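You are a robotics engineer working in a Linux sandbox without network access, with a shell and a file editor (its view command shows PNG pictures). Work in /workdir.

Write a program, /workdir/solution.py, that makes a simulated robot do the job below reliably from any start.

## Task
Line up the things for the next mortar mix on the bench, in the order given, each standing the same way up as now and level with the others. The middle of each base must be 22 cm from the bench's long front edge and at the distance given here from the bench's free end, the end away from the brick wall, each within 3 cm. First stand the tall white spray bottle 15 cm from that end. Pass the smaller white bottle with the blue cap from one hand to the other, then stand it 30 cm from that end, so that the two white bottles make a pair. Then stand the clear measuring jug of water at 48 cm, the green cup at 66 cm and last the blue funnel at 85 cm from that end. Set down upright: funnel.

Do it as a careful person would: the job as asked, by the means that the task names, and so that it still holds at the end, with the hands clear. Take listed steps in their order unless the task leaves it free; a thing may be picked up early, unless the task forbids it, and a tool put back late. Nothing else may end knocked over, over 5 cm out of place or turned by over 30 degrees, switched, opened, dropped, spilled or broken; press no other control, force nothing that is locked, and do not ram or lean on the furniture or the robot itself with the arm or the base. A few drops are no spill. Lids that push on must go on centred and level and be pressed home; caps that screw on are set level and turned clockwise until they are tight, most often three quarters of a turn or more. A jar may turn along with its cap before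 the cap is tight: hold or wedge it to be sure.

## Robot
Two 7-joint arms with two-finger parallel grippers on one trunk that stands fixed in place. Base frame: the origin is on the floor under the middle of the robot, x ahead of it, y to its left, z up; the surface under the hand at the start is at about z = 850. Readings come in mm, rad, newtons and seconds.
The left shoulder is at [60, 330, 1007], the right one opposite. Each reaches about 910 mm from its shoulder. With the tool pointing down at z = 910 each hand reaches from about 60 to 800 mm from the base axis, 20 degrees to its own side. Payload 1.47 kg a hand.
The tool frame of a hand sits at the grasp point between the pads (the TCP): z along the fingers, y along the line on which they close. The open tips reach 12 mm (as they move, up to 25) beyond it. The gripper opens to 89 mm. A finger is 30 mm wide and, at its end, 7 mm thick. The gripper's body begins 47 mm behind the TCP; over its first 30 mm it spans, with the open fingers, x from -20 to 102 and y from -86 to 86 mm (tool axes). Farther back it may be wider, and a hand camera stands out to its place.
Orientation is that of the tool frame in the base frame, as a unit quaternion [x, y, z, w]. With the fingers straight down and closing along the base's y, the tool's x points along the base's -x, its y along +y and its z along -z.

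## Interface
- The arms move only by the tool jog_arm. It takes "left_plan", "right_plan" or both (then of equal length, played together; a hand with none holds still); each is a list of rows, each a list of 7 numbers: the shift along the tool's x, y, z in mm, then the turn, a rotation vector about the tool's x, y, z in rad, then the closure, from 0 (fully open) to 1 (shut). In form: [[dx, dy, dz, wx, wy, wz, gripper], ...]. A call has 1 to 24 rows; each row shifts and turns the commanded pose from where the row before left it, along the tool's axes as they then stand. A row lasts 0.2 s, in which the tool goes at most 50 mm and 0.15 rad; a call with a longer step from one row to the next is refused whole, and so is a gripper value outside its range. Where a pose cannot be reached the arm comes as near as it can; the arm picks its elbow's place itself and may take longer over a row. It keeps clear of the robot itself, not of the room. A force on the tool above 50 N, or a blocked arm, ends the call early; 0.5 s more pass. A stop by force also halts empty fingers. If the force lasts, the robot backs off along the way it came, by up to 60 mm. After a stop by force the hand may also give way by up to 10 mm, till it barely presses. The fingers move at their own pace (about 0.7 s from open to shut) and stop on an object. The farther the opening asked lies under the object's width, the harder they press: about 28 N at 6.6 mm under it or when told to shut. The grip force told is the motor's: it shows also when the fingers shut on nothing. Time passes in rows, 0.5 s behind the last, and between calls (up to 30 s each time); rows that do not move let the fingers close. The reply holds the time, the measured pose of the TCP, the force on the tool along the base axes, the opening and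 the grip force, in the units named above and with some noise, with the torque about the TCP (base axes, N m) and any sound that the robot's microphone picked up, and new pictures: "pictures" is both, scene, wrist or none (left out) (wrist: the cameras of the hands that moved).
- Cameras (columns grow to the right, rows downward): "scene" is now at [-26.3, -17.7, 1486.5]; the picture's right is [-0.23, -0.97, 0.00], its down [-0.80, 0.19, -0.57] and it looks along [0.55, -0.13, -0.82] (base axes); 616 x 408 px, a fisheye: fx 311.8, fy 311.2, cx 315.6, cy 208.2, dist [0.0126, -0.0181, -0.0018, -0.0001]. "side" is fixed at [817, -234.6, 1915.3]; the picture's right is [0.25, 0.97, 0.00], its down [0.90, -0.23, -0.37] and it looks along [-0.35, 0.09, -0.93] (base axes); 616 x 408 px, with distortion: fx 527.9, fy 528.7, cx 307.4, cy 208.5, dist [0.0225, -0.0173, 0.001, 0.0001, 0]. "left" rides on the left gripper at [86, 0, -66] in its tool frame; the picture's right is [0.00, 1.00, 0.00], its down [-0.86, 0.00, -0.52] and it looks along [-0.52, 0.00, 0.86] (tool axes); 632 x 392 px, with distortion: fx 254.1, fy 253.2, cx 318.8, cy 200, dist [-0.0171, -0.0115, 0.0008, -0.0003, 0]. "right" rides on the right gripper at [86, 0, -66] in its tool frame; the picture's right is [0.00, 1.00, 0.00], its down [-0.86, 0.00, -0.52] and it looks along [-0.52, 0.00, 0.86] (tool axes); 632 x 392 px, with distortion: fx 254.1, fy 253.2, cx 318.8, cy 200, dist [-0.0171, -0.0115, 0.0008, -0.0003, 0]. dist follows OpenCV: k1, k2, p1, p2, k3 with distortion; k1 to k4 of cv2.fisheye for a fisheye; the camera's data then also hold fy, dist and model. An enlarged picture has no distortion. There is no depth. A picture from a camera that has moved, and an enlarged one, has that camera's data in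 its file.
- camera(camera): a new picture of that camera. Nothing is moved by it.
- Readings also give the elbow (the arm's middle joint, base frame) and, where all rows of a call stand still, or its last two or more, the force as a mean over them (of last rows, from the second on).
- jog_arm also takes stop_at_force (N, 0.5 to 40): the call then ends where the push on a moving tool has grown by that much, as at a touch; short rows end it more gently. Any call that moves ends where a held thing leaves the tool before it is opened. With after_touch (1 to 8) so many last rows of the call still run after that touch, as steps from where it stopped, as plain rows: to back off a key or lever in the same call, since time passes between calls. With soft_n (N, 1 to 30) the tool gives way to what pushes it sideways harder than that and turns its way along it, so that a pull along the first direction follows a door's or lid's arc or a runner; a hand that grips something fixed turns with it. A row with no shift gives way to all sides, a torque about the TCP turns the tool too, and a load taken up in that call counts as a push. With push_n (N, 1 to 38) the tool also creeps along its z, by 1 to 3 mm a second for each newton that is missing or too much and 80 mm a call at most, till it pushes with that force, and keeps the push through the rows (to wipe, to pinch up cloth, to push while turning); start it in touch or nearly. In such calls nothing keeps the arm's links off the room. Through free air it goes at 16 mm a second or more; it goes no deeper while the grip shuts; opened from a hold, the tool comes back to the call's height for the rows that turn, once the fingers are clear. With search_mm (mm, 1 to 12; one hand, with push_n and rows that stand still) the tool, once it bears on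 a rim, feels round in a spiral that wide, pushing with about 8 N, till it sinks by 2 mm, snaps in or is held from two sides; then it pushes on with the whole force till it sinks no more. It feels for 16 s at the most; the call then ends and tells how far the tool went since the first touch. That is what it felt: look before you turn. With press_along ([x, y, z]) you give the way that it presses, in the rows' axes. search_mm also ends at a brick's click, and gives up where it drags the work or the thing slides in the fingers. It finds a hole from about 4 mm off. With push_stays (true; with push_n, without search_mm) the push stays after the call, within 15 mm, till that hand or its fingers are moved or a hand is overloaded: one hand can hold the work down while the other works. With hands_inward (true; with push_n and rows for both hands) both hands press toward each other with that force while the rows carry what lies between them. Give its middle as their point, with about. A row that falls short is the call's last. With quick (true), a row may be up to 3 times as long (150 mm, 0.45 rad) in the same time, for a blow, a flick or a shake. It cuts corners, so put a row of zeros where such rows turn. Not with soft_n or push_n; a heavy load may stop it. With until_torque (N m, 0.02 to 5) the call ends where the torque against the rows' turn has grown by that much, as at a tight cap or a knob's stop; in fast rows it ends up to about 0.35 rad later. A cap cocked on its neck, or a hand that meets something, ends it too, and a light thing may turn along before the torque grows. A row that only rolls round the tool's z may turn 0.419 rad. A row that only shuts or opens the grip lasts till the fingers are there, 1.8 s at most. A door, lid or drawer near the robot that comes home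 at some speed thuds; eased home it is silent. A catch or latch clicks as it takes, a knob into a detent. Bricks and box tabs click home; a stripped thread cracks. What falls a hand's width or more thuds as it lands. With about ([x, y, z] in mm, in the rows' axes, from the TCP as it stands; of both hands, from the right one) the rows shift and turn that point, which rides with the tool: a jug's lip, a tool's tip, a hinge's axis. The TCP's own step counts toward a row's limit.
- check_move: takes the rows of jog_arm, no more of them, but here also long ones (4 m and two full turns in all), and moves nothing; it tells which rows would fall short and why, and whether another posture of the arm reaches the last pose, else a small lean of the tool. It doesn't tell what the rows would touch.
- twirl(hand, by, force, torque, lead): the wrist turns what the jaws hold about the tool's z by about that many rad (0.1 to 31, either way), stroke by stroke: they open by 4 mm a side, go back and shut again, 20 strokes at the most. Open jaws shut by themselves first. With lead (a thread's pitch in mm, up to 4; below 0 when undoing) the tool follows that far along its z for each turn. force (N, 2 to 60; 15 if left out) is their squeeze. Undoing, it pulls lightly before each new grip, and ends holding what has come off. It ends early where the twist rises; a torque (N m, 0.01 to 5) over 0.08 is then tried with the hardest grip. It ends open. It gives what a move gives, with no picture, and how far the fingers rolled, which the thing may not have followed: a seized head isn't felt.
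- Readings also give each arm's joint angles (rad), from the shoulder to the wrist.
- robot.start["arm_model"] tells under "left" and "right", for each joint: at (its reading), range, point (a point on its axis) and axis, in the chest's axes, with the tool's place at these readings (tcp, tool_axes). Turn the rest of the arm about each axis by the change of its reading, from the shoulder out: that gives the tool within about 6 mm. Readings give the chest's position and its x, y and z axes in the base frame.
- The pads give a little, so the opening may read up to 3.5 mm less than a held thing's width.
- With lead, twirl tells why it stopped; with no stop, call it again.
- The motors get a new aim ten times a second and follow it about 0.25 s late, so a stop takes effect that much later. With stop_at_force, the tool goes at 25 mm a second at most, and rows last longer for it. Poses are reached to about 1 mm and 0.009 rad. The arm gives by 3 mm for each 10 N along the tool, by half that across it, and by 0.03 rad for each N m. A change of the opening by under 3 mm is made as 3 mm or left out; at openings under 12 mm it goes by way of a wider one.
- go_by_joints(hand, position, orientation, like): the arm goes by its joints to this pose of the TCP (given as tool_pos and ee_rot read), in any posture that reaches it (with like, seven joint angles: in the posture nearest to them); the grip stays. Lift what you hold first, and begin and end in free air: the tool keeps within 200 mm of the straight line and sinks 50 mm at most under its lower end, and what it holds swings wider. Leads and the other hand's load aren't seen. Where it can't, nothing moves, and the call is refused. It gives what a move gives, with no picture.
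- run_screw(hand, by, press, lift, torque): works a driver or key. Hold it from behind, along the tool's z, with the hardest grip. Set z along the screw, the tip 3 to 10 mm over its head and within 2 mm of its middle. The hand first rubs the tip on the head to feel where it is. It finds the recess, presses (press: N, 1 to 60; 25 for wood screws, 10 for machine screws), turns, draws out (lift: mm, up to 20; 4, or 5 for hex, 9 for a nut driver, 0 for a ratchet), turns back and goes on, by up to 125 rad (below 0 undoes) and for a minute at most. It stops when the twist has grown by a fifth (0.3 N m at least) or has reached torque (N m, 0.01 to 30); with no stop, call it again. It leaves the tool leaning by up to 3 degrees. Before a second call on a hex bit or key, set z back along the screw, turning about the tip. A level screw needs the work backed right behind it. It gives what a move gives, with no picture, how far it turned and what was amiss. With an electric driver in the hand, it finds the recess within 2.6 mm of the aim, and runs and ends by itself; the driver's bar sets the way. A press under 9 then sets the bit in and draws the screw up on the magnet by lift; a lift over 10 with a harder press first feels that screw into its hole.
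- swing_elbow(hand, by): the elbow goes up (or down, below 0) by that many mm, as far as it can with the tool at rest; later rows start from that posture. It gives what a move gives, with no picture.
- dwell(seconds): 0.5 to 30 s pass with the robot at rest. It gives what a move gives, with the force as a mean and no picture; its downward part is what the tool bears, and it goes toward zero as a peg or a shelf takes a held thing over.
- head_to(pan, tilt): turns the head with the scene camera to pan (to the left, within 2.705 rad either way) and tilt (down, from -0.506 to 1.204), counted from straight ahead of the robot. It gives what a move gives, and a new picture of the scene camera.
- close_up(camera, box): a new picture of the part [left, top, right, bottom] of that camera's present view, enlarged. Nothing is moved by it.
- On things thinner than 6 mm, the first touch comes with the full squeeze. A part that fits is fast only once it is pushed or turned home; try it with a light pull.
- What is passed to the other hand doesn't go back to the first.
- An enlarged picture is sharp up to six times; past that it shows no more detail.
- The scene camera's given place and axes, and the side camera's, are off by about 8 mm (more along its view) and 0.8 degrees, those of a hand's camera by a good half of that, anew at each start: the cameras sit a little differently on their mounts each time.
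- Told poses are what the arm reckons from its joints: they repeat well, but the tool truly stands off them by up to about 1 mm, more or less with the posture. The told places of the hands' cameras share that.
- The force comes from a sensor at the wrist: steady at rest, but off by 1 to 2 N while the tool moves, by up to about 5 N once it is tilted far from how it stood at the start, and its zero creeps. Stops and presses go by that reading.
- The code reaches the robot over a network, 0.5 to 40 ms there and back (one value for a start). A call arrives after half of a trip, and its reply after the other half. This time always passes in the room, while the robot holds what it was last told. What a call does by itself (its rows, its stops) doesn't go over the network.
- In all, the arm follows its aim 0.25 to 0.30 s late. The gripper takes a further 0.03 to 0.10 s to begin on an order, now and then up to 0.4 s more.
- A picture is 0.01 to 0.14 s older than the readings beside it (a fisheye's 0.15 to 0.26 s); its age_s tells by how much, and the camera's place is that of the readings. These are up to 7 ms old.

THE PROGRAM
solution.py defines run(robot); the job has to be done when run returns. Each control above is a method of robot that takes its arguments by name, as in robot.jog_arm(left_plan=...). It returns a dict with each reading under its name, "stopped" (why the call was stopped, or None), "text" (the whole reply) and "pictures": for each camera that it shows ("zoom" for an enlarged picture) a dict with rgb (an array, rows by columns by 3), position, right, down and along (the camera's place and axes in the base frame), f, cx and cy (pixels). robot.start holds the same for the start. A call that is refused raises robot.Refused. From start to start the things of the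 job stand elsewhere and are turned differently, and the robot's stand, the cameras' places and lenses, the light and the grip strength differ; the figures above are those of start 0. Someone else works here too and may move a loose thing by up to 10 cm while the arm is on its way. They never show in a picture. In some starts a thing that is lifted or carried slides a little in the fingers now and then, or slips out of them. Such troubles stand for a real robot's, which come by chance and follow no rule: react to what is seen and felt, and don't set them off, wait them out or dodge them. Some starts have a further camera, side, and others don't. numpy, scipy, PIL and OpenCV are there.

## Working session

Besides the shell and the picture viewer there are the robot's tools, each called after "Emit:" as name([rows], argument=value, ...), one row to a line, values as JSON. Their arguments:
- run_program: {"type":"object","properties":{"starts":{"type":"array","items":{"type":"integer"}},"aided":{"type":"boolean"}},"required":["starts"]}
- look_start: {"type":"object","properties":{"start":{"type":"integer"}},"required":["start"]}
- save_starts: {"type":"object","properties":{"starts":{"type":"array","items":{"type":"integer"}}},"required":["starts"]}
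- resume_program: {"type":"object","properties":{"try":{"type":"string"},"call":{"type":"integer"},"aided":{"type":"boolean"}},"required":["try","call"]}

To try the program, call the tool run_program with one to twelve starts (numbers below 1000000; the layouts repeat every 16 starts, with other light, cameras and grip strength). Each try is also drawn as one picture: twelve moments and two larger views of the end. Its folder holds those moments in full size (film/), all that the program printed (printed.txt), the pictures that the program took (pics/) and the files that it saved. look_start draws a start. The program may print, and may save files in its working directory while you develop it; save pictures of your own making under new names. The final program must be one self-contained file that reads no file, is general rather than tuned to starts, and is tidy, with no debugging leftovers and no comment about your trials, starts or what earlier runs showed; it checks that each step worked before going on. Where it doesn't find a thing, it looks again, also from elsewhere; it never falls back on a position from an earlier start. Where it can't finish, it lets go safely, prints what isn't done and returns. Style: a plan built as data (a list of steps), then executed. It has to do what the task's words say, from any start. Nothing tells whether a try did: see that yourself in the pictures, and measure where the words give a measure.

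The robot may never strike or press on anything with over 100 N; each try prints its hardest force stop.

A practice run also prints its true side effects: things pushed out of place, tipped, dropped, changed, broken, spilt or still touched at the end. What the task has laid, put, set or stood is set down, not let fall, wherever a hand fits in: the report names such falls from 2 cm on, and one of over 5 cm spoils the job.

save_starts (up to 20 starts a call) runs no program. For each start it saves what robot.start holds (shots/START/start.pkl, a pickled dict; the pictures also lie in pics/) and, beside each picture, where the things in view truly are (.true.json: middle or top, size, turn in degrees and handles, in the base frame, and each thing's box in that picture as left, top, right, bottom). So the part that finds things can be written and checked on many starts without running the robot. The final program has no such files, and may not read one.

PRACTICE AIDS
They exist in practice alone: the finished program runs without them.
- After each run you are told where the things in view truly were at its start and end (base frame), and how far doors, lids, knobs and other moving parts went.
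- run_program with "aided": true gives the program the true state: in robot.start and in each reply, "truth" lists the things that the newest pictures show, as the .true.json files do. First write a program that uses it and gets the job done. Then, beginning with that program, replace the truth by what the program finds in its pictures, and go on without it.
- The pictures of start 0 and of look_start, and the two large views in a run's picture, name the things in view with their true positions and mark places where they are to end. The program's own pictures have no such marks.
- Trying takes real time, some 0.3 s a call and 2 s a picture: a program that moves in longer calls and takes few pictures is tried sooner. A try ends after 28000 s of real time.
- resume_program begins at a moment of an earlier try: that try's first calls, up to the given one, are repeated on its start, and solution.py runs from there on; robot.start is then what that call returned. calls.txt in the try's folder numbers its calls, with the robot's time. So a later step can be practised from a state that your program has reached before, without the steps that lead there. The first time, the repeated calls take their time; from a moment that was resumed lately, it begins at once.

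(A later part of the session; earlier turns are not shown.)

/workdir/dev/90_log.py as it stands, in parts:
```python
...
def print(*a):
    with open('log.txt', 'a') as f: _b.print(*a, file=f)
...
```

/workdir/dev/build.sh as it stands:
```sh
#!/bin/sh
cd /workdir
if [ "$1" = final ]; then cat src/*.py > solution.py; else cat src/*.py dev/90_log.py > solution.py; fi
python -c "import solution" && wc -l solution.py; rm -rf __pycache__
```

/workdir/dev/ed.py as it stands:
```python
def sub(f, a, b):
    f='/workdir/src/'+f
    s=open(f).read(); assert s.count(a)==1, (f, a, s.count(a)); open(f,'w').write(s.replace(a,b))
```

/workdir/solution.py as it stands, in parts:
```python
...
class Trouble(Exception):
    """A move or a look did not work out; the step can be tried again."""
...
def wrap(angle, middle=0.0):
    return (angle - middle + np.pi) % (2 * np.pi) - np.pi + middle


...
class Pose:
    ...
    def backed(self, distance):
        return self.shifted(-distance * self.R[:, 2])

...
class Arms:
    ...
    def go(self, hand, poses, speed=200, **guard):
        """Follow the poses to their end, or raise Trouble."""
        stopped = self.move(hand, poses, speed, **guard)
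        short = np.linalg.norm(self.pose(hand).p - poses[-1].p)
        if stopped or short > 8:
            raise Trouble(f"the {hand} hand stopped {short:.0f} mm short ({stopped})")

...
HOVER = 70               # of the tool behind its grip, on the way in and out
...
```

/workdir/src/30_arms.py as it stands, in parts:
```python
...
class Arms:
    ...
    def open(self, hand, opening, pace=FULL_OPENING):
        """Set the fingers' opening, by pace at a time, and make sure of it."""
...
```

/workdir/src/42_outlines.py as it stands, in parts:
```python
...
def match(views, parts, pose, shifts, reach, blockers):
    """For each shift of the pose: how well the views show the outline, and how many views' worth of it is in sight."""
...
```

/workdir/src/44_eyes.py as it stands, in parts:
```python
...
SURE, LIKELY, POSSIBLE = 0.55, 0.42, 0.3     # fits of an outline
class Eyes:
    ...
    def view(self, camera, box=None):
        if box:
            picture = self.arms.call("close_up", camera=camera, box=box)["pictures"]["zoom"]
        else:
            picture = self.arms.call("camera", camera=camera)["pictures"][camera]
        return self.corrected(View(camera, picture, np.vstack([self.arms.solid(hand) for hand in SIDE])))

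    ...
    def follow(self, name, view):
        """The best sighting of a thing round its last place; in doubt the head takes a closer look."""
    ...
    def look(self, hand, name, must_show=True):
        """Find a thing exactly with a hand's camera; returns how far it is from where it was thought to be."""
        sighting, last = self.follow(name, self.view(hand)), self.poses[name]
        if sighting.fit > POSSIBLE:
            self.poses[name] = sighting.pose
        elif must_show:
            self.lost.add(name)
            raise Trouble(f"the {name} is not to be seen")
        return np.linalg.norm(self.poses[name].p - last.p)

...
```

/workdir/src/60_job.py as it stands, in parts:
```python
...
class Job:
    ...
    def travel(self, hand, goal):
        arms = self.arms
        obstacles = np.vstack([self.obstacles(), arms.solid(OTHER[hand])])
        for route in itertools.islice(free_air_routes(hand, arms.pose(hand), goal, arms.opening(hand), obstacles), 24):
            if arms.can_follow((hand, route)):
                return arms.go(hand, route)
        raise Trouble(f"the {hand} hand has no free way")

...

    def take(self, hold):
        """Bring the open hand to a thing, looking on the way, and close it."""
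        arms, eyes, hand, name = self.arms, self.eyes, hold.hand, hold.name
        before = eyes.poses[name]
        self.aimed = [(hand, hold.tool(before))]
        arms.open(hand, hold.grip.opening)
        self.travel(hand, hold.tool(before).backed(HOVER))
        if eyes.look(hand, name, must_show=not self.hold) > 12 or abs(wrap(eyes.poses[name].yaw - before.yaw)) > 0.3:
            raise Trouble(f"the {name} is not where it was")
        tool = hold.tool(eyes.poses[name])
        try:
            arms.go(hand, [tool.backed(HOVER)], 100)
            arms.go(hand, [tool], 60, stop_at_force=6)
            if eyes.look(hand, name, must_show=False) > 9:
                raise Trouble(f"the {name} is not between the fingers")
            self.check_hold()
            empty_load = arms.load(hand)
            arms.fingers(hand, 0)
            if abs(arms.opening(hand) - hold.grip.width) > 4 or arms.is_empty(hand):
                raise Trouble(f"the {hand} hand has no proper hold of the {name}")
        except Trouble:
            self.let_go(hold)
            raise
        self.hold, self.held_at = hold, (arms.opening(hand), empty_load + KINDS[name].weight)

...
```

View /workdir/dev/o.png

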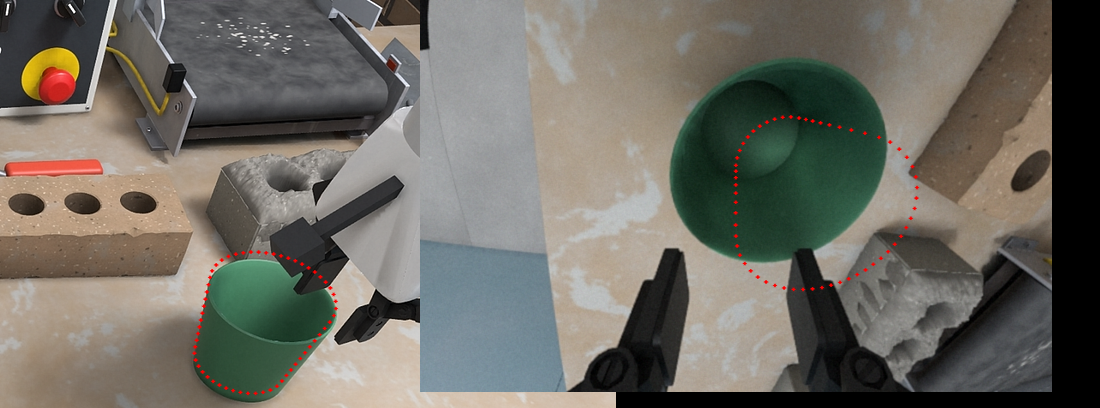

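```bash
cd /workdir && python - <<'EOF'
import glob,re,collections,numpy as np
F=collections.defaultdict(list)
moved=[]
for f in sorted(glob.glob('runs/01[4-9]_*/log.txt')+glob.glob('runs/02[0-2]_*/log.txt')):
    L=open(f).read().split('\n'); state=None; k=0; ntake=0
    for i,l in enumerate(L):
        if l.startswith('=='): ntake=0
        if l.startswith('   take'): state='hover'; ntake+=1
        elif l.startswith('   let go'): state='after'
        m=re.match(r'     see \d+ (.*) (left|right) fit ([-\d.]+) seen ([\d.]+) shift (\d+)',l)
        if m and state:
            F[(m[1],state,'second' if ntake==2 and state!='after' else '')].append(float(m[3]))
            state={'hover':'in','in':None,'after':None}[state]
        m=re.match(r'      \* truth (.*) moved \[(.*)\] tilt 0',l)
        if m:
            v=np.array(m[2].split(),float)
            if np.hypot(*v[:2])>20 and abs(v[2])<3: moved.append((f[5:22],m[1],v[:2],L[i-1][:50].strip(),L[i+1][:70].strip()))
for k in sorted(F): print(k,len(F[k]),np.round(np.percentile(F[k],[0,5,25,50]),2))
for m in moved: print(*m,sep=' | ')
EOF
```

```text
('cup', 'after', '') 62 [0.56 0.56 0.61 0.66]
('cup', 'hover', '') 65 [0.15 0.51 0.59 0.62]
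('cup', 'in', '') 62 [0.37 0.42 0.48 0.54]
('funnel', 'after', '') 68 [0.61 0.71 0.73 0.75]
('funnel', 'hover', '') 73 [0.65 0.71 0.73 0.76]
('funnel', 'in', '') 69 [0.57 0.62 0.69 0.72]
('jug', 'after', '') 62 [0.55 0.56 0.59 0.6 ]
('jug', 'hover', '') 64 [0.52 0.56 0.57 0.6 ]
('jug', 'in', '') 62 [0.49 0.57 0.59 0.61]
('small bottle', 'after', '') 73 [0.44 0.53 0.57 0.59]
('small bottle', 'hover', '') 73 [0.58 0.59 0.66 0.7 ]
('small bottle', 'hover', 'second') 61 [0.17 0.37 0.43 0.48]
('small bottle', 'in', '') 73 [0.56 0.61 0.66 0.72]
('small bottle', 'in', 'second') 61 [0.2  0.35 0.44 0.6 ]
('spray bottle', 'after', '') 70 [0.72 0.74 0.76 0.78]
('spray bottle', 'hover', '') 70 [0.69 0.73 0.76 0.79]
('spray bottle', 'in', '') 70 [0.55 0.64 0.69 0.72]
014_start16/log.t | spray bottle trigger | [ 1. 94.] | route room 73 corners 2 | . 40 t 76.8 left [ 524.   50. 1138.] F [0.1, -0.6, -8.0] gap 23.9
014_start16/log.t | spray bottle trigger | [-1. 94.] | . 40 t 76.8 left [ 524.   50. 1138.] F [0.1, - | . 41 t 78.4 left [ 523.  144. 1140.] F [0.3, -0.8, -7.9] gap 23.9
014_start16/log.t | spray bottle trigger | [ 0. 94.] | . 41 t 78.4 left [ 523.  144. 1140.] F [0.3, - | . 42 t 79.9 left [ 523.  238. 1139.] F [0.3, -1.4, -8.1] gap 23.9
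014_start16/log.t | spray bottle trigger | [ 6. 63.] | . 42 t 79.9 left [ 523.  238. 1139.] F [0.3, - | . 43 t 82.2 left [ 529.  301. 1139.] F [0.4, -1.0, -8.1] gap 23.9
014_start16/log.t | bottle cap | [ 1. 91.] | route room 38 corners 4 | . 67 t 116.6 right [ 527. -274. 1052.] F [0.0, -0.1, -2.6] gap 37.
014_start16/log.t | bottle cap | [-1. 92.] | . 67 t 116.6 right [ 527. -274. 1052.] F [0.0, | . 68 t 118.2 right [ 526. -182. 1053.] F [-0.1, -0.2, -2.2] gap 37
014_start16/log.t | bottle cap | [-24.  85.] | . 68 t 118.2 right [ 526. -182. 1053.] F [-0.1 | . 69 t 119.7 right [ 502.  -97. 1052.] F [-0.1, -0.1, -2.6] gap 37
014_start16/log.t | bottle cap | [-39.  81.] | . 70 t 121.3 right [ 459.  -29. 1052.] F [-0.2 | . 71 t 122.8 right [ 419.   52. 1052.] F [-0.1, 0.1, -2.6] gap 37.
014_start16/log.t | bottle cap | [65. 65.] | route room 43 corners 2 | . 90 t 145.4 left [480. 116. 980.] F [0.7, 0.5, -0.3] gap 69.9 23.
014_start16/log.t | bottle cap | [45. 34.] | . 90 t 145.4 left [480. 116. 980.] F [0.7, 0.5 | . 91 t 146.9 left [525. 151. 980.] F [0.5, 0.4, -0.2] gap 69.9 24.
014_start16/log.t | cup | [75. 37.] | take right az -45 cost 0.0 [-34. -34.  66.] at | see 131 cup right fit 0.65 seen 2.0 shift 84 err [1. 0. 0.] 0
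014_start17/log.t | spray bottle trigger | [ 0. 84.] | route room 108 corners 2 | . 40 t 74.3 left [ 499.  175. 1138.] F [0.1, -0.2, -8.4] gap 24.1
014_start17/log.t | spray bottle trigger | [36. 86.] | . 40 t 74.3 left [ 499.  175. 1138.] F [0.1, - | . 41 t 75.9 left [ 536.  261. 1138.] F [-0.4, 0.0, -7.8] gap 24.1
014_start17/log.t | spray bottle trigger | [45. 90.] | . 41 t 75.9 left [ 536.  261. 1138.] F [-0.4, | . 42 t 77.4 left [ 581.  350. 1137.] F [0.1, 0.0, -8.0] gap 24.1 2
014_start17/log.t | bottle cap | [68. 25.] | route room 28 corners 9 | . 67 t 108.2 right [ 478. -248. 1054.] F [0.4, 0.4, -2.9] gap 37.6
014_start17/log.t | bottle cap | [62. 45.] | . 67 t 108.2 right [ 478. -248. 1054.] F [0.4, | . 68 t 109.8 right [ 540. -203. 1053.] F [0.5, 0.3, -3.2] gap 37.6
014_start17/log.t | bottle cap | [24. 84.] | . 68 t 109.8 right [ 540. -203. 1053.] F [0.5, | . 69 t 111.3 right [ 564. -120. 1053.] F [0.4, 0.1, -3.1] gap 37.6
014_start17/log.t | bottle cap | [-26.  86.] | . 69 t 111.3 right [ 564. -120. 1053.] F [0.4, | . 70 t 113.1 right [ 540.  -33. 1053.] F [0.4, 0.2, -3.0] gap 37.3
014_start17/log.t | bottle cap | [-48.  43.] | . 71 t 114.6 right [ 480.    6. 1054.] F [0.7, | . 72 t 116.2 right [ 431.   49. 1054.] F [0.6, 0.2, -3.0] gap 37.3
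014_start17/log.t | bottle cap | [68. 68.] | route room 44 corners 1 | . 92 t 139.5 left [495. 117. 982.] F [0.4, 0.8, 0.0] gap 68.6 26.1
014_start17/log.t | bottle cap | [68. 67.] | . 92 t 139.5 left [495. 117. 982.] F [0.4, 0.8 | . 93 t 141.1 left [563. 184. 981.] F [0.0, 0.7, 0.1] gap 68.6 26.5
014_start17/log.t | bottle cap | [14. 15.] | . 93 t 141.1 left [563. 184. 981.] F [0.0, 0.7 | . 94 t 142.0 left [576. 199. 981.] F [0.0, 0.6, -0.1] gap 68.6 26.
014_start18/log.t | spray bottle trigger | [66. 66.] | route room 153 corners 2 | . 40 t 74.5 left [ 513.  286. 1138.] F [0.0, 0.1, -7.5] gap 23.9 2
014_start18/log.t | spray bottle trigger | [47. 80.] | . 40 t 74.5 left [ 513.  286. 1138.] F [0.0, 0 | . 41 t 76.0 left [ 560.  366. 1138.] F [0.1, -0.6, -7.8] gap 23.9
014_start18/log.t | spray bottle trigger | [17. 33.] | . 41 t 76.0 left [ 560.  366. 1138.] F [0.1, - | . 42 t 77.2 left [ 576.  398. 1137.] F [0.1, 0.0, -7.9] gap 23.9 2
014_start18/log.t | bottle cap | [-9. 83.] | route room 25 corners 8 | . 66 t 110.1 right [ 516. -170. 1053.] F [0.1, -0.3, -2.7] gap 36.
014_start18/log.t | bottle cap | [26. 78.] | . 67 t 111.8 right [ 549.  -90. 1053.] F [0.1, | . 68 t 113.3 right [ 575.  -12. 1054.] F [-0.1, -0.2, -2.7] gap 36
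014_start18/log.t | bottle cap | [-41.  59.] | . 68 t 113.3 right [ 575.  -12. 1054.] F [-0.1 | . 69 t 115.1 right [ 534.   47. 1053.] F [0.2, -0.1, -2.4] gap 36.
014_start18/log.t | bottle cap | [-68.  40.] | . 69 t 115.1 right [ 534.   47. 1053.] F [0.2, | . 70 t 116.7 right [ 465.   87. 1053.] F [0.3, -0.5, -2.7] gap 36.
014_start18/log.t | bottle cap | [-37.  12.] | . 70 t 116.7 right [ 465.   87. 1053.] F [0.3, | . 71 t 118.1 right [ 428.   99. 1054.] F [0.0, -0.2, -2.6] gap 36.
014_start18/log.t | bottle cap | [68. 68.] | route room 53 corners 1 | . 89 t 139.2 left [492. 165. 982.] F [0.0, -0.3, 0.1] gap 68.4 28.
014_start31/log.t | spray bottle trigger | [70. 70.] | route room 330 corners 2 | . 40 t 79.5 left [ 566.  342. 1138.] F [-0.2, -0.6, -8.0] gap 24.1
014_start31/log.t | bottle cap | [55. -2.] | route room 27 corners 11 | . 65 t 109.8 right [ 481. -491. 1053.] F [0.1, -0.2, -3.1] gap 37.
014_start31/log.t | bottle cap | [64. 43.] | . 65 t 109.8 right [ 481. -491. 1053.] F [0.1, | . 66 t 111.3 right [ 544. -448. 1054.] F [0.2, -0.2, -3.2] gap 37.
014_start31/log.t | bottle cap | [31. 73.] | . 66 t 111.3 right [ 544. -448. 1054.] F [0.2, | . 67 t 112.8 right [ 575. -375. 1054.] F [0.2, -0.3, -3.1] gap 37.
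014_start31/log.t | bottle cap | [-26.  76.] | . 67 t 112.8 right [ 575. -375. 1054.] F [0.2, | . 68 t 114.4 right [ 549. -299. 1053.] F [0.0, 0.0, -2.8] gap 37.0
014_start31/log.t | bottle cap | [-24.  84.] | . 68 t 114.4 right [ 549. -299. 1053.] F [0.0, | . 69 t 115.9 right [ 525. -215. 1054.] F [0.3, -0.3, -2.9] gap 37.
014_start31/log.t | bottle cap | [ 9. 63.] | . 69 t 115.9 right [ 525. -215. 1054.] F [0.3, | . 70 t 117.5 right [ 535. -152. 1054.] F [0.1, 0.0, -2.9] gap 37.0
014_start31/log.t | bottle cap | [-38.  82.] | . 70 t 117.5 right [ 535. -152. 1054.] F [0.1, | . 71 t 119.0 right [ 497.  -70. 1054.] F [0.1, -0.5, -3.1] gap 37.
014_start31/log.t | bottle cap | [-46.  87.] | . 71 t 119.0 right [ 497.  -70. 1054.] F [0.1, | . 72 t 120.5 right [ 450.   17. 1054.] F [0.4, 0.0, -2.8] gap 37.0
014_start31/log.t | bottle cap | [-20.  34.] | . 72 t 120.5 right [ 450.   17. 1054.] F [0.4, | . 73 t 121.7 right [ 430.   51. 1054.] F [0.4, -0.2, -2.9] gap 37.
014_start38/log.t | spray bottle trigger | [41. 86.] | route room 115 corners 1 | . 40 t 74.8 left [ 455.  248. 1139.] F [-0.1, -0.6, -7.7] gap 24.0
014_start38/log.t | spray bottle trigger | [41. 85.] | . 40 t 74.8 left [ 455.  248. 1139.] F [-0.1, | . 41 t 76.3 left [ 496.  333. 1139.] F [0.2, -0.8, -8.0] gap 24.0
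014_start38/log.t | spray bottle trigger | [35. 71.] | . 41 t 76.3 left [ 496.  333. 1139.] F [0.2, - | . 42 t 78.0 left [ 531.  403. 1138.] F [0.4, 0.0, -8.1] gap 24.0 2
014_start38/log.t | bottle cap | [ 8. 75.] | route room 23 corners 9 | . 66 t 108.3 right [ 408. -296. 1053.] F [0.0, -0.2, -3.0] gap 37.
014_start38/log.t | bottle cap | [43. 89.] | . 66 t 108.3 right [ 408. -296. 1053.] F [0.0, | . 67 t 110.7 right [ 452. -207. 1053.] F [0.2, -0.1, -3.0] gap 37.
014_start38/log.t | bottle cap | [34. 88.] | . 67 t 110.7 right [ 452. -207. 1053.] F [0.2, | . 68 t 112.4 right [ 485. -118. 1052.] F [-0.1, -0.1, -3.0] gap 37
014_start38/log.t | bottle cap | [-41.  71.] | . 69 t 114.7 right [ 520.  -42. 1054.] F [0.0, | . 70 t 116.2 right [ 479.   29. 1053.] F [0.2, -0.2, -3.0] gap 37.
014_start38/log.t | bottle cap | [-60.  24.] | . 70 t 116.2 right [ 479.   29. 1053.] F [0.2, | . 71 t 117.7 right [ 420.   53. 1053.] F [0.1, -0.1, -3.1] gap 37.
014_start38/log.t | bottle cap | [44. 68.] | route room 33 corners 2 | . 90 t 140.5 left [460. 121. 984.] F [-0.1, -0.3, -0.2] gap 68.8 2
014_start38/log.t | bottle cap | [42. 84.] | . 90 t 140.5 left [460. 121. 984.] F [-0.1, -0 | . 91 t 142.0 left [502. 204. 982.] F [-0.3, -0.1, -0.1] gap 68.8 2
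014_start38/log.t | bottle cap | [25. 47.] | . 91 t 142.0 left [502. 204. 982.] F [-0.3, -0 | . 92 t 143.3 left [526. 252. 982.] F [0.1, 0.0, -0.2] gap 68.8 27.
014_start46/log.t | spray bottle trigger | [70. 69.] | route room 165 corners 1 | . 40 t 74.6 left [ 504.  222. 1138.] F [-0.2, -0.5, -7.9] gap 24.0
014_start46/log.t | spray bottle trigger | [70. 71.] | . 40 t 74.6 left [ 504.  222. 1138.] F [-0.2, | . 41 t 76.3 left [ 574.  293. 1137.] F [-0.2, 0.3, -8.5] gap 24.0
014_start46/log.t | spray bottle trigger | [55. 56.] | . 41 t 76.3 left [ 574.  293. 1137.] F [-0.2, | . 42 t 77.9 left [ 629.  348. 1137.] F [0.0, 0.0, -7.9] gap 24.0 2
014_start46/log.t | bottle cap | [24. 69.] | route room 38 corners 6 | . 66 t 109.4 right [ 607. -179. 1053.] F [0.7, -0.2, -2.6] gap 37.
014_start46/log.t | bottle cap | [17. 75.] | . 66 t 109.4 right [ 607. -179. 1053.] F [0.7, | . 67 t 111.0 right [ 624. -104. 1052.] F [0.1, -0.1, -2.8] gap 37.
014_start46/log.t | bottle cap | [-34.  69.] | . 67 t 111.0 right [ 624. -104. 1052.] F [0.1, | . 68 t 112.5 right [ 589.  -35. 1053.] F [0.6, -0.4, -2.8] gap 37.
014_start46/log.t | bottle cap | [-67.  68.] | . 68 t 112.5 right [ 589.  -35. 1053.] F [0.6, | . 69 t 114.0 right [ 523.   32. 1052.] F [0.4, 0.0, -2.8] gap 37.2
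014_start46/log.t | bottle cap | [-44.  16.] | . 69 t 114.0 right [ 523.   32. 1052.] F [0.4, | . 70 t 115.4 right [ 478.   49. 1053.] F [0.3, -0.2, -2.7] gap 37.
014_start46/log.t | bottle cap | [67. 67.] | route room 40 corners 1 | . 87 t 136.5 left [544. 118. 982.] F [0.0, -0.1, -0.1] gap 69.6 21
014_start46/log.t | bottle cap | [68. 67.] | . 87 t 136.5 left [544. 118. 982.] F [0.0, -0. | . 88 t 138.0 left [611. 185. 981.] F [0.1, 0.0, -0.1] gap 69.6 21.
015_start22/log.t | spray bottle trigger | [26. 70.] | route room 114 corners 2 | . 40 t 70.0 left [ 439.  231. 1138.] F [0.2, -0.4, -7.8] gap 23.9
015_start22/log.t | spray bottle trigger | [43. 86.] | . 40 t 70.0 left [ 439.  231. 1138.] F [0.2, - | . 41 t 71.7 left [ 482.  317. 1138.] F [0.5, -0.2, -8.1] gap 23.9
015_start22/log.t | spray bottle trigger | [42. 87.] | . 41 t 71.7 left [ 482.  317. 1138.] F [0.5, - | . 42 t 73.5 left [ 524.  404. 1137.] F [0.0, -0.3, -7.5] gap 23.9
015_start22/log.t | bottle cap | [ 9. 76.] | route room 23 corners 9 | . 67 t 109.3 right [ 408. -295. 1054.] F [0.3, -0.4, -2.8] gap 37.
015_start22/log.t | bottle cap | [43. 88.] | . 67 t 109.3 right [ 408. -295. 1054.] F [0.3, | . 68 t 111.0 right [ 452. -206. 1053.] F [0.3, -0.4, -2.7] gap 37.
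015_start22/log.t | bottle cap | [33. 88.] | . 68 t 111.0 right [ 452. -206. 1053.] F [0.3, | . 69 t 112.8 right [ 485. -118. 1053.] F [0.3, 0.0, -2.6] gap 37.3
015_start22/log.t | bottle cap | [35. 78.] | . 69 t 112.8 right [ 485. -118. 1053.] F [0.3, | . 70 t 115.1 right [ 520.  -41. 1054.] F [0.4, -0.2, -3.1] gap 37.
015_start22/log.t | bottle cap | [-40.  70.] | . 70 t 115.1 right [ 520.  -41. 1054.] F [0.4, | . 71 t 116.8 right [ 480.   30. 1053.] F [0.3, -0.8, -2.7] gap 37.
015_start22/log.t | bottle cap | [-62.  23.] | . 71 t 116.8 right [ 480.   30. 1053.] F [0.3, | . 72 t 118.7 right [ 418.   52. 1053.] F [0.3, -0.2, -2.9] gap 37.
015_start22/log.t | bottle cap | [47. 73.] | route room 33 corners 2 | . 91 t 147.7 left [462. 126. 985.] F [0.1, -0.9, -0.9] gap 69.7 28
015_start22/log.t | bottle cap | [42. 91.] | . 91 t 147.7 left [462. 126. 985.] F [0.1, -0. | . 92 t 149.4 left [505. 218. 982.] F [0.5, -0.8, -1.5] gap 69.7 28
015_start22/log.t | bottle cap | [18. 36.] | . 92 t 149.4 left [505. 218. 982.] F [0.5, -0. | . 93 t 150.7 left [523. 254. 983.] F [0.4, -1.1, -0.8] gap 69.7 28
015_start24/log.t | spray bottle trigger | [ 0. 92.] | route room 67 corners 2 | . 40 t 67.2 left [ 490.   93. 1138.] F [-0.3, -0.8, -7.4] gap 24.2
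015_start24/log.t | spray bottle trigger | [ 0. 92.] | . 40 t 67.2 left [ 490.   93. 1138.] F [-0.3, | . 41 t 68.7 left [ 490.  185. 1138.] F [0.3, -0.5, -7.9] gap 24.2
015_start24/log.t | spray bottle trigger | [23. 84.] | . 41 t 68.7 left [ 490.  185. 1138.] F [0.3, - | . 42 t 70.3 left [ 513.  269. 1138.] F [-0.2, -0.6, -8.1] gap 24.2
015_start24/log.t | spray bottle trigger | [15. 31.] | . 42 t 70.3 left [ 513.  269. 1138.] F [-0.2, | . 43 t 71.4 left [ 528.  300. 1138.] F [-0.1, -0.7, -7.6] gap 24.2
015_start24/log.t | bottle cap | [47. 65.] | route room 40 corners 7 | . 67 t 98.8 right [ 406. -395. 1053.] F [-0.3, -0.3, -2.7] gap 37.
015_start24/log.t | bottle cap | [44. 86.] | . 67 t 98.8 right [ 406. -395. 1053.] F [-0.3, | . 68 t 100.5 right [ 449. -309. 1054.] F [-0.5, -0.3, -2.9] gap 37
015_start24/log.t | bottle cap | [43. 87.] | . 68 t 100.5 right [ 449. -309. 1054.] F [-0.5 | . 69 t 102.3 right [ 492. -222. 1054.] F [-0.4, -0.1, -2.7] gap 37
015_start24/log.t | bottle cap | [27. 81.] | . 69 t 102.3 right [ 492. -222. 1054.] F [-0.4 | . 70 t 105.6 right [ 519. -140. 1053.] F [-0.2, -0.3, -2.8] gap 37
015_start24/log.t | bottle cap | [-23.  75.] | . 70 t 105.6 right [ 519. -140. 1053.] F [-0.2 | . 71 t 107.5 right [ 496.  -66. 1054.] F [-0.2, -0.1, -2.8] gap 37
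015_start24/log.t | bottle cap | [-41.  63.] | . 71 t 107.5 right [ 496.  -66. 1054.] F [-0.2 | . 72 t 109.2 right [ 455.   -2. 1054.] F [0.4, 0.0, -2.8] gap 37.4
015_start24/log.t | bottle cap | [-37.  51.] | . 72 t 109.2 right [ 455.   -2. 1054.] F [0.4, | . 73 t 111.6 right [ 418.   49. 1054.] F [-0.3, 0.1, -3.0] gap 37.
015_start24/log.t | bottle cap | [64. 64.] | route room 46 corners 2 | . 90 t 137.9 left [482. 112. 982.] F [-0.2, 1.7, -0.2] gap 69.4 22
015_start24/log.t | bottle cap | [43. 38.] | . 90 t 137.9 left [482. 112. 982.] F [-0.2, 1. | . 91 t 139.6 left [524. 150. 981.] F [-0.1, 1.8, 0.0] gap 69.4 22.
015_start26/log.t | spray bottle trigger | [-64.  64.] | route room 181 corners 2 | . 40 t 54.1 left [ 561.  258. 1138.] F [0.4, -0.4, -8.1] gap 24.1
015_start26/log.t | spray bottle trigger | [-63.  49.] | . 40 t 54.1 left [ 561.  258. 1138.] F [0.4, - | . 41 t 55.8 left [ 498.  307. 1138.] F [0.3, -0.2, -7.8] gap 24.1
015_start26/log.t | spray bottle trigger | [66. 58.] | route room 238 corners 2 | . 62 t 80.2 left [ 565.  367. 1138.] F [-0.7, 0.4, -8.2] gap 24.1
< truncated lines 108-654 >
...gap 37.2
022_start86/log.t | bottle cap | [ 8. 44.] | . 73 t 108.3 right [ 502.  -79. 1053.] F [0.1, | . 74 t 109.7 right [ 511.  -35. 1052.] F [-0.2, -0.1, -2.6] gap 37
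022_start86/log.t | bottle cap | [-13.  40.] | . 74 t 109.7 right [ 511.  -35. 1052.] F [-0.2 | . 75 t 110.8 right [ 497.    6. 1052.] F [-0.1, -0.2, -2.6] gap 37
022_start86/log.t | bottle cap | [-32.  39.] | . 75 t 110.8 right [ 497.    6. 1052.] F [-0.1 | . 76 t 112.0 right [ 466.   44. 1053.] F [-0.1, 0.1, -2.9] gap 37.
022_start86/log.t | bottle cap | [-40.  32.] | . 76 t 112.0 right [ 466.   44. 1053.] F [-0.1 | . 77 t 113.1 right [ 425.   76. 1052.] F [0.5, -0.2, -2.8] gap 37.
022_start86/log.t | bottle cap | [-47.  22.] | . 77 t 113.1 right [ 425.   76. 1052.] F [0.5, | . 78 t 114.3 right [ 379.   99. 1053.] F [0.1, -0.2, -2.7] gap 37.
022_start86/log.t | bottle cap | [40. 40.] | route room 49 corners 1 | . 97 t 138.6 left [418. 139. 981.] F [-2.4, -0.6, -0.1] gap 69.2 2
022_start86/log.t | bottle cap | [40. 40.] | . 97 t 138.6 left [418. 139. 981.] F [-2.4, -0 | . 98 t 140.6 left [458. 179. 981.] F [-2.5, -0.2, 0.1] gap 69.2 22
022_start86/log.t | bottle cap | [41. 41.] | . 98 t 140.6 left [458. 179. 981.] F [-2.5, -0 | . 99 t 141.7 left [499. 220. 982.] F [-2.1, -0.5, -0.1] gap 69.2 2
022_start86/log.t | bottle cap | [26. 29.] | . 99 t 141.7 left [499. 220. 982.] F [-2.1, -0 | . 100 t 142.9 left [525. 249. 981.] F [-2.3, -0.5, 0.2] gap 69.2 2
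022_start87/log.t | spray bottle trigger | [ 8. 47.] | route room 197 corners 2 | . 40 t 70.2 left [ 523.  270. 1139.] F [-0.1, -0.8, -7.9] gap 24.1
022_start87/log.t | spray bottle trigger | [25. 54.] | . 40 t 70.2 left [ 523.  270. 1139.] F [-0.1, | . 41 t 71.4 left [ 548.  324. 1138.] F [0.0, -0.7, -8.0] gap 24.1
022_start87/log.t | spray bottle trigger | [24. 54.] | . 41 t 71.4 left [ 548.  324. 1138.] F [0.0, - | . 42 t 72.6 left [ 572.  377. 1139.] F [0.0, -0.8, -7.9] gap 24.1
022_start87/log.t | spray bottle trigger | [ 8. 19.] | . 42 t 72.6 left [ 572.  377. 1139.] F [0.0, - | . 43 t 73.6 left [ 580.  397. 1138.] F [-0.2, 0.1, -7.8] gap 24.1
022_start87/log.t | bottle cap | [-8. 47.] | route room 12 corners 9 | . 67 t 102.2 right [ 566. -259. 1053.] F [-0.4, 0.2, -3.4] gap 37.
022_start87/log.t | bottle cap | [-25.  49.] | . 67 t 102.2 right [ 566. -259. 1053.] F [-0.4 | . 68 t 103.5 right [ 541. -210. 1054.] F [0.0, -0.2, -3.7] gap 37.
022_start87/log.t | bottle cap | [-17.  51.] | . 68 t 103.5 right [ 541. -210. 1054.] F [0.0, | . 69 t 104.7 right [ 524. -159. 1053.] F [-0.2, 0.1, -3.3] gap 37.
022_start87/log.t | bottle cap | [ 6. 42.] | . 69 t 104.7 right [ 524. -159. 1053.] F [-0.2 | . 70 t 105.8 right [ 529. -116. 1054.] F [-0.3, 0.0, -3.0] gap 37.
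022_start87/log.t | bottle cap | [ 4. 40.] | . 70 t 105.8 right [ 529. -116. 1054.] F [-0.3 | . 71 t 107.0 right [ 534.  -76. 1053.] F [0.0, -0.2, -3.8] gap 37.
022_start87/log.t | bottle cap | [10. 36.] | . 71 t 107.0 right [ 534.  -76. 1053.] F [0.0, | . 72 t 108.2 right [ 543.  -41. 1054.] F [0.0, 0.1, -3.7] gap 37.7
022_start87/log.t | bottle cap | [ 1. 44.] | . 72 t 108.2 right [ 543.  -41. 1054.] F [0.0, | . 73 t 109.5 right [ 545.    4. 1054.] F [-0.6, -0.1, -3.4] gap 37
022_start87/log.t | bottle cap | [-31.  41.] | . 73 t 109.5 right [ 545.    4. 1054.] F [-0.6 | . 74 t 110.8 right [ 513.   44. 1054.] F [-0.5, -0.1, -3.3] gap 37
022_start87/log.t | bottle cap | [-50.  30.] | . 74 t 110.8 right [ 513.   44. 1054.] F [-0.5 | . 75 t 112.2 right [ 464.   75. 1053.] F [-0.4, 0.1, -3.3] gap 37.
022_start87/log.t | bottle cap | [-33.  19.] | . 75 t 112.2 right [ 464.   75. 1053.] F [-0.4 | . 76 t 113.3 right [ 431.   94. 1055.] F [-0.1, -0.1, -3.3] gap 37
022_start87/log.t | bottle cap | [41. 41.] | route room 45 corners 1 | . 94 t 136.4 left [470. 134. 984.] F [0.1, -0.3, 0.2] gap 69.6 21.
022_start87/log.t | bottle cap | [40. 43.] | . 94 t 136.4 left [470. 134. 984.] F [0.1, -0. | . 95 t 137.8 left [510. 177. 983.] F [0.0, 0.0, -0.1] gap 69.6 21.
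022_start87/log.t | bottle cap | [39. 40.] | . 95 t 137.8 left [510. 177. 983.] F [0.0, 0.0 | . 96 t 139.1 left [549. 217. 984.] F [0.2, -0.1, 0.2] gap 69.6 20.
022_start87/log.t | bottle cap | [27. 27.] | . 96 t 139.1 left [549. 217. 984.] F [0.2, -0. | . 97 t 141.1 left [577. 244. 983.] F [0.5, -0.4, 0.3] gap 69.6 20.
022_start88/log.t | spray bottle trigger | [ 0. 54.] | route room 126 corners 2 | . 61 t 87.3 left [ 491.  111. 1138.] F [-0.3, 0.0, -8.2] gap 24.1
022_start88/log.t | spray bottle trigger | [ 0. 53.] | . 61 t 87.3 left [ 491.  111. 1138.] F [-0.3, | . 62 t 88.5 left [ 491.  164. 1137.] F [-0.1, 0.1, -7.9] gap 24.1
022_start88/log.t | spray bottle trigger | [ 0. 53.] | . 62 t 88.5 left [ 491.  164. 1137.] F [-0.1, | . 63 t 89.6 left [ 491.  217. 1137.] F [0.2, 0.3, -8.0] gap 24.1 2
022_start88/log.t | spray bottle trigger | [23. 49.] | . 63 t 89.6 left [ 491.  217. 1137.] F [0.2, 0 | . 64 t 90.8 left [ 514.  266. 1138.] F [0.1, -0.1, -8.0] gap 24.1
022_start88/log.t | spray bottle trigger | [15. 33.] | . 64 t 90.8 left [ 514.  266. 1138.] F [0.1, - | . 65 t 91.9 left [ 529.  299. 1137.] F [-0.2, 0.2, -8.1] gap 24.1
022_start88/log.t | bottle cap | [40. 41.] | route room 37 corners 6 | . 90 t 120.9 right [ 398. -420. 1053.] F [-0.7, 0.3, -2.9] gap 37.
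022_start88/log.t | bottle cap | [25. 50.] | . 90 t 120.9 right [ 398. -420. 1053.] F [-0.7 | . 91 t 122.0 right [ 423. -369. 1053.] F [-0.3, 0.3, -2.8] gap 37.
022_start88/log.t | bottle cap | [26. 52.] | . 91 t 122.0 right [ 423. -369. 1053.] F [-0.3 | . 92 t 123.2 right [ 449. -316. 1054.] F [-0.4, 0.2, -2.6] gap 37.
022_start88/log.t | bottle cap | [26. 51.] | . 92 t 123.2 right [ 449. -316. 1054.] F [-0.4 | . 93 t 124.3 right [ 475. -266. 1053.] F [-0.2, 0.3, -2.9] gap 37.
022_start88/log.t | bottle cap | [25. 52.] | . 93 t 124.3 right [ 475. -266. 1053.] F [-0.2 | . 94 t 125.5 right [ 500. -214. 1053.] F [-0.3, 0.0, -2.4] gap 37.
022_start88/log.t | bottle cap | [-2. 53.] | . 95 t 126.6 right [ 518. -162. 1053.] F [-0.1 | . 96 t 127.8 right [ 517. -110. 1054.] F [-0.3, 0.1, -2.9] gap 37.
022_start88/log.t | bottle cap | [-21.  44.] | . 96 t 127.8 right [ 517. -110. 1054.] F [-0.3 | . 97 t 129.0 right [ 495.  -65. 1053.] F [-0.2, 0.0, -3.3] gap 37.
022_start88/log.t | bottle cap | [-32.  46.] | . 97 t 129.0 right [ 495.  -65. 1053.] F [-0.2 | . 98 t 130.1 right [ 463.  -20. 1053.] F [-0.2, -0.1, -2.8] gap 37
022_start88/log.t | bottle cap | [-32.  43.] | . 98 t 130.1 right [ 463.  -20. 1053.] F [-0.2 | . 99 t 131.3 right [ 431.   24. 1053.] F [-0.2, 0.2, -2.9] gap 37.
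022_start88/log.t | bottle cap | [-10.  27.] | . 99 t 131.3 right [ 431.   24. 1053.] F [-0.2 | . 100 t 132.4 right [ 421.   51. 1053.] F [-0.3, 0.1, -2.6] gap 37
022_start88/log.t | bottle cap | [40. 40.] | route room 40 corners 2 | . 118 t 154.2 left [458.  92. 982.] F [-1.2, -0.5, -0.4] gap 69.5
022_start88/log.t | bottle cap | [40. 40.] | . 118 t 154.2 left [458.  92. 982.] F [-1.2, - | . 119 t 155.3 left [498. 132. 981.] F [-1.1, -0.7, -0.3] gap 69.5
022_start88/log.t | bottle cap | [28. 19.] | . 119 t 155.3 left [498. 132. 981.] F [-1.1, - | . 120 t 156.5 left [525. 151. 982.] F [-1.3, -0.5, -0.6] gap 69.5
022_start89/log.t | spray bottle trigger | [ 0. 55.] | route room 144 corners 2 | . 40 t 71.0 left [ 596.  188. 1139.] F [0.4, -1.0, -7.8] gap 24.0
022_start89/log.t | spray bottle trigger | [ 1. 57.] | . 40 t 71.0 left [ 596.  188. 1139.] F [0.4, - | . 41 t 72.9 left [ 597.  244. 1137.] F [0.4, -0.9, -7.6] gap 24.0
022_start89/log.t | spray bottle trigger | [-1. 53.] | . 41 t 72.9 left [ 597.  244. 1137.] F [0.4, - | . 42 t 74.2 left [ 596.  298. 1138.] F [0.4, -0.7, -7.7] gap 24.0
022_start89/log.t | spray bottle trigger | [-1. 55.] | . 42 t 74.2 left [ 596.  298. 1138.] F [0.4, - | . 43 t 76.1 left [ 595.  353. 1138.] F [0.4, -0.8, -8.2] gap 24.0
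022_start89/log.t | spray bottle trigger | [-16.  43.] | . 43 t 76.1 left [ 595.  353. 1138.] F [0.4, - | . 44 t 77.3 left [ 579.  396. 1138.] F [0.8, -1.3, -8.0] gap 24.0
022_start89/log.t | bottle cap | [ 0. 43.] | . 74 t 110.3 right [ 538.  -33. 1053.] F [-0.2 | . 75 t 111.4 right [ 538.   11. 1052.] F [0.5, 0.2, -3.0] gap 37.6
022_start89/log.t | bottle cap | [-15.  45.] | . 75 t 111.4 right [ 538.   11. 1052.] F [0.5, | . 76 t 112.6 right [ 523.   56. 1052.] F [0.3, -0.1, -3.0] gap 37.
022_start89/log.t | bottle cap | [-25.  40.] | . 76 t 112.6 right [ 523.   56. 1052.] F [0.3, | . 77 t 113.7 right [ 498.   96. 1052.] F [0.5, -0.6, -3.2] gap 37.
022_start90/log.t | spray bottle trigger | [-39.  39.] | route room 183 corners 2 | . 40 t 69.9 left [ 586.  232. 1137.] F [0.3, 0.4, -8.1] gap 23.9 2
022_start90/log.t | spray bottle trigger | [-38.  38.] | . 40 t 69.9 left [ 586.  232. 1137.] F [0.3, 0 | . 41 t 71.1 left [ 547.  270. 1137.] F [0.3, 0.2, -8.2] gap 23.9 2
022_start90/log.t | spray bottle trigger | [-39.  31.] | . 41 t 71.1 left [ 547.  270. 1137.] F [0.3, 0 | . 42 t 72.2 left [ 509.  301. 1136.] F [0.1, 0.4, -8.7] gap 23.9 2
022_start90/log.t | spray bottle trigger | [38. 38.] | route room 251 corners 2 | . 63 t 91.5 left [ 537.  348. 1137.] F [-0.7, -0.4, -7.2] gap 23.9
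022_start90/log.t | spray bottle trigger | [43. 27.] | . 63 t 91.5 left [ 537.  348. 1137.] F [-0.7, | . 64 t 92.6 left [ 580.  375. 1138.] F [-0.7, -0.2, -7.3] gap 23.9
022_start90/log.t | spray bottle trigger | [47. 22.] | . 64 t 92.6 left [ 580.  375. 1138.] F [-0.7, | . 65 t 93.9 left [ 627.  397. 1137.] F [-0.1, -0.7, -8.0] gap 23.9
022_start91/log.t | spray bottle trigger | [42. 40.] | route room 152 corners 2 | . 40 t 67.8 left [ 453.  231. 1138.] F [0.1, -0.3, -8.1] gap 24.1
022_start91/log.t | spray bottle trigger | [40. 42.] | . 40 t 67.8 left [ 453.  231. 1138.] F [0.1, - | . 41 t 69.0 left [ 493.  273. 1138.] F [0.5, 0.1, -7.5] gap 24.1 2
022_start91/log.t | spray bottle trigger | [41. 39.] | . 41 t 69.0 left [ 493.  273. 1138.] F [0.5, 0 | . 42 t 70.1 left [ 534.  312. 1137.] F [-0.2, 0.0, -7.9] gap 24.1
022_start91/log.t | spray bottle trigger | [45. 38.] | . 42 t 70.1 left [ 534.  312. 1137.] F [-0.2, | . 43 t 71.3 left [ 579.  350. 1137.] F [-0.3, -0.5, -7.7] gap 24.1
022_start91/log.t | bottle cap | [41. 40.] | route room 37 corners 6 | . 68 t 100.1 right [ 475. -206. 1053.] F [-0.1, 0.1, -2.4] gap 37.
022_start91/log.t | bottle cap | [39. 41.] | . 68 t 100.1 right [ 475. -206. 1053.] F [-0.1 | . 69 t 101.3 right [ 514. -165. 1053.] F [-0.7, 0.2, -2.2] gap 37.
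022_start91/log.t | bottle cap | [22. 44.] | . 69 t 101.3 right [ 514. -165. 1053.] F [-0.7 | . 70 t 102.5 right [ 537. -122. 1053.] F [-0.1, 0.2, -2.4] gap 37.
022_start91/log.t | bottle cap | [ 8. 51.] | . 70 t 102.5 right [ 537. -122. 1053.] F [-0.1 | . 71 t 103.7 right [ 545.  -70. 1054.] F [0.1, 0.3, -2.6] gap 37.6
022_start91/log.t | bottle cap | [-7. 47.] | . 71 t 103.7 right [ 545.  -70. 1054.] F [0.1, | . 72 t 105.0 right [ 538.  -23. 1053.] F [0.0, -0.3, -2.7] gap 37.
022_start91/log.t | bottle cap | [-23.  37.] | . 72 t 105.0 right [ 538.  -23. 1053.] F [0.0, | . 73 t 106.1 right [ 514.   14. 1053.] F [0.1, -0.4, -2.7] gap 37.
022_start91/log.t | bottle cap | [-33.  28.] | . 73 t 106.1 right [ 514.   14. 1053.] F [0.1, | . 74 t 107.3 right [ 481.   41. 1053.] F [-0.2, 0.3, -2.6] gap 37.
022_start91/log.t | bottle cap | [30. 39.] | route room 46 corners 3 | . 94 t 131.4 left [497.  87. 984.] F [1.9, -1.2, 0.8] gap 70.0 28.
022_start91/log.t | bottle cap | [37. 39.] | . 94 t 131.4 left [497.  87. 984.] F [1.9, -1. | . 95 t 132.6 left [533. 126. 983.] F [1.9, -1.5, 0.8] gap 70.0 27.
022_start91/log.t | bottle cap | [27. 42.] | . 95 t 132.6 left [533. 126. 983.] F [1.9, -1. | . 96 t 133.8 left [561. 169. 983.] F [1.7, -1.1, 1.0] gap 70.0 27.
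022_start92/log.t | spray bottle trigger | [ 8. 46.] | route room 127 corners 2 | . 40 t 70.1 left [ 482.  117. 1138.] F [-0.1, -0.4, -7.8] gap 24.1
022_start92/log.t | spray bottle trigger | [27. 50.] | . 40 t 70.1 left [ 482.  117. 1138.] F [-0.1, | . 41 t 71.2 left [ 509.  167. 1138.] F [-0.2, -0.2, -7.6] gap 24.1
022_start92/log.t | spray bottle trigger | [25. 50.] | . 41 t 71.2 left [ 509.  167. 1138.] F [-0.2, | . 42 t 72.4 left [ 535.  216. 1138.] F [-0.3, -0.1, -7.7] gap 24.1
022_start92/log.t | spray bottle trigger | [25. 51.] | . 42 t 72.4 left [ 535.  216. 1138.] F [-0.3, | . 43 t 73.5 left [ 560.  267. 1138.] F [-0.2, -0.5, -7.6] gap 24.1
022_start92/log.t | spray bottle trigger | [17. 33.] | . 43 t 73.5 left [ 560.  267. 1138.] F [-0.2, | . 44 t 74.6 left [ 577.  301. 1138.] F [-0.1, 0.1, -7.6] gap 24.1
022_start92/log.t | bottle cap | [26. 52.] | route room 37 corners 8 | . 69 t 104.5 right [ 458. -410. 1053.] F [0.1, -0.2, -3.1] gap 37.
022_start92/log.t | bottle cap | [25. 52.] | . 69 t 104.5 right [ 458. -410. 1053.] F [0.1, | . 70 t 105.7 right [ 483. -359. 1054.] F [0.0, 0.0, -2.7] gap 37.2
022_start92/log.t | bottle cap | [26. 50.] | . 70 t 105.7 right [ 483. -359. 1054.] F [0.0, | . 71 t 106.8 right [ 509. -308. 1053.] F [0.3, 0.1, -2.8] gap 37.2
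022_start92/log.t | bottle cap | [25. 52.] | . 71 t 106.8 right [ 509. -308. 1053.] F [0.3, | . 72 t 107.9 right [ 535. -256. 1052.] F [0.1, 0.3, -3.4] gap 37.2
022_start92/log.t | bottle cap | [21. 51.] | . 72 t 107.9 right [ 535. -256. 1052.] F [0.1, | . 73 t 109.1 right [ 555. -206. 1053.] F [0.1, 0.2, -2.9] gap 37.2
022_start92/log.t | bottle cap | [12. 43.] | . 73 t 109.1 right [ 555. -206. 1053.] F [0.1, | . 74 t 110.2 right [ 567. -162. 1054.] F [0.2, 0.0, -2.9] gap 37.2
022_start92/log.t | bottle cap | [ 4. 31.] | . 74 t 110.2 right [ 567. -162. 1054.] F [0.2, | . 75 t 111.3 right [ 571. -132. 1053.] F [0.1, 0.1, -2.9] gap 37.2
022_start92/log.t | bottle cap | [-22.  45.] | . 75 t 111.3 right [ 571. -132. 1053.] F [0.1, | . 76 t 112.5 right [ 550.  -87. 1053.] F [0.0, 0.4, -2.9] gap 37.2
022_start92/log.t | bottle cap | [-27.  34.] | . 76 t 112.5 right [ 550.  -87. 1053.] F [0.0, | . 77 t 113.6 right [ 522.  -53. 1053.] F [0.1, 0.2, -2.9] gap 37.2
022_start92/log.t | bottle cap | [-21.  31.] | . 77 t 113.6 right [ 522.  -53. 1053.] F [0.1, | . 78 t 114.9 right [ 502.  -22. 1053.] F [-0.1, 0.2, -2.8] gap 37.
022_start92/log.t | bottle cap | [-37.  35.] | . 78 t 114.9 right [ 502.  -22. 1053.] F [-0.1 | . 79 t 116.0 right [ 464.   13. 1054.] F [0.2, 0.0, -2.9] gap 37.2
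022_start92/log.t | bottle cap | [-37.  36.] | . 79 t 116.0 right [ 464.   13. 1054.] F [0.2, | . 80 t 117.1 right [ 428.   50. 1053.] F [0.2, 0.1, -2.8] gap 37.2
022_start92/log.t | bottle cap | [37. 38.] | route room 42 corners 2 | . 99 t 140.0 left [462.  89. 982.] F [-0.7, -0.2, 0.6] gap 69.5 27
022_start92/log.t | bottle cap | [45. 29.] | . 99 t 140.0 left [462.  89. 982.] F [-0.7, -0 | . 100 t 141.2 left [508. 118. 982.] F [-0.7, -0.4, 0.6] gap 69.5 2
022_start92/log.t | bottle cap | [50. 24.] | . 100 t 141.2 left [508. 118. 982.] F [-0.7, - | . 101 t 143.2 left [558. 142. 981.] F [-0.8, -0.4, 0.2] gap 69.5 2
```

```bash
cd /workdir && python - <<'EOF'
import sys; sys.path.insert(0,'dev')
from ed import sub
sub('44_eyes.py', '''        sighting, last = self.follow(name, self.view(hand)), self.poses[name]
        if sighting.fit > POSSIBLE:
''', '''        sighting, last = self.follow(name, self.view(hand)), self.poses[name]
        if must_show and sighting.fit < LIKELY:
            sighting = self.follow(name, self.view(hand))
        if sighting.fit > POSSIBLE:
''')
sub('60_job.py', '''    def take(self, hold):
        """Bring the open hand to a thing, looking on the way, and close it."""
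        arms, eyes, hand, name = self.arms, self.eyes, hold.hand, hold.name
        before = eyes.poses[name]
        self.aimed = [(hand, hold.tool(before))]
        arms.open(hand, hold.grip.opening)
        self.travel(hand, hold.tool(before).backed(HOVER))
        if eyes.look(hand, name, must_show=not self.hold) > 12 or abs(wrap(eyes.poses[name].yaw - before.yaw)) > 0.3:
            raise Trouble(f"the {name} is not where it was")
        tool = hold.tool(eyes.poses[name])
        try:
            arms.go(hand, [tool.backed(HOVER)], 100)
            arms.go(hand, [tool], 60, stop_at_force=6)
''', '''    def line_up(self, hold):
        """Set the hand before a thing by what its camera sees, until a new look changes little."""
        poses, name, yaw = self.eyes.poses, hold.name, self.eyes.poses[hold.name].yaw
        for _ in range(3):
            change = self.eyes.look(hold.hand, name, must_show=not self.hold)
            if change > 12 or abs(wrap(poses[name].yaw - yaw)) > 0.3:
                raise Trouble(f"the {name} is not where it was")
            self.arms.go(hold.hand, [hold.tool(poses[name]).backed(HOVER)], 100)
            if change < 4:
                return

    def take(self, hold):
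        """Bring the open hand to a thing, looking on the way, and close it."""
        arms, eyes, hand, name = self.arms, self.eyes, hold.hand, hold.name
        self.aimed = [(hand, hold.tool(eyes.poses[name]))]
        arms.open(hand, hold.grip.opening)
        self.travel(hand, hold.tool(eyes.poses[name]).backed(HOVER))
        self.line_up(hold)
        try:
            arms.go(hand, [hold.tool(eyes.poses[name])], 60, stop_at_force=6)
''')
EOF
dev/build.sh final && cp solution.py dev/final_v3.py && python -m pyflakes solution.py 2>/dev/null; awk 'length>120' solution.py | wc -l; python -c "
import importlib.util as u; s=u.spec_from_file_location('s','solution.py'); m=u.module_from_spec(s); import sys; sys.modules['s']=m; s.loader.exec_module(m); print('loads')"
```

```text
1369 solution.py
0
loads
```

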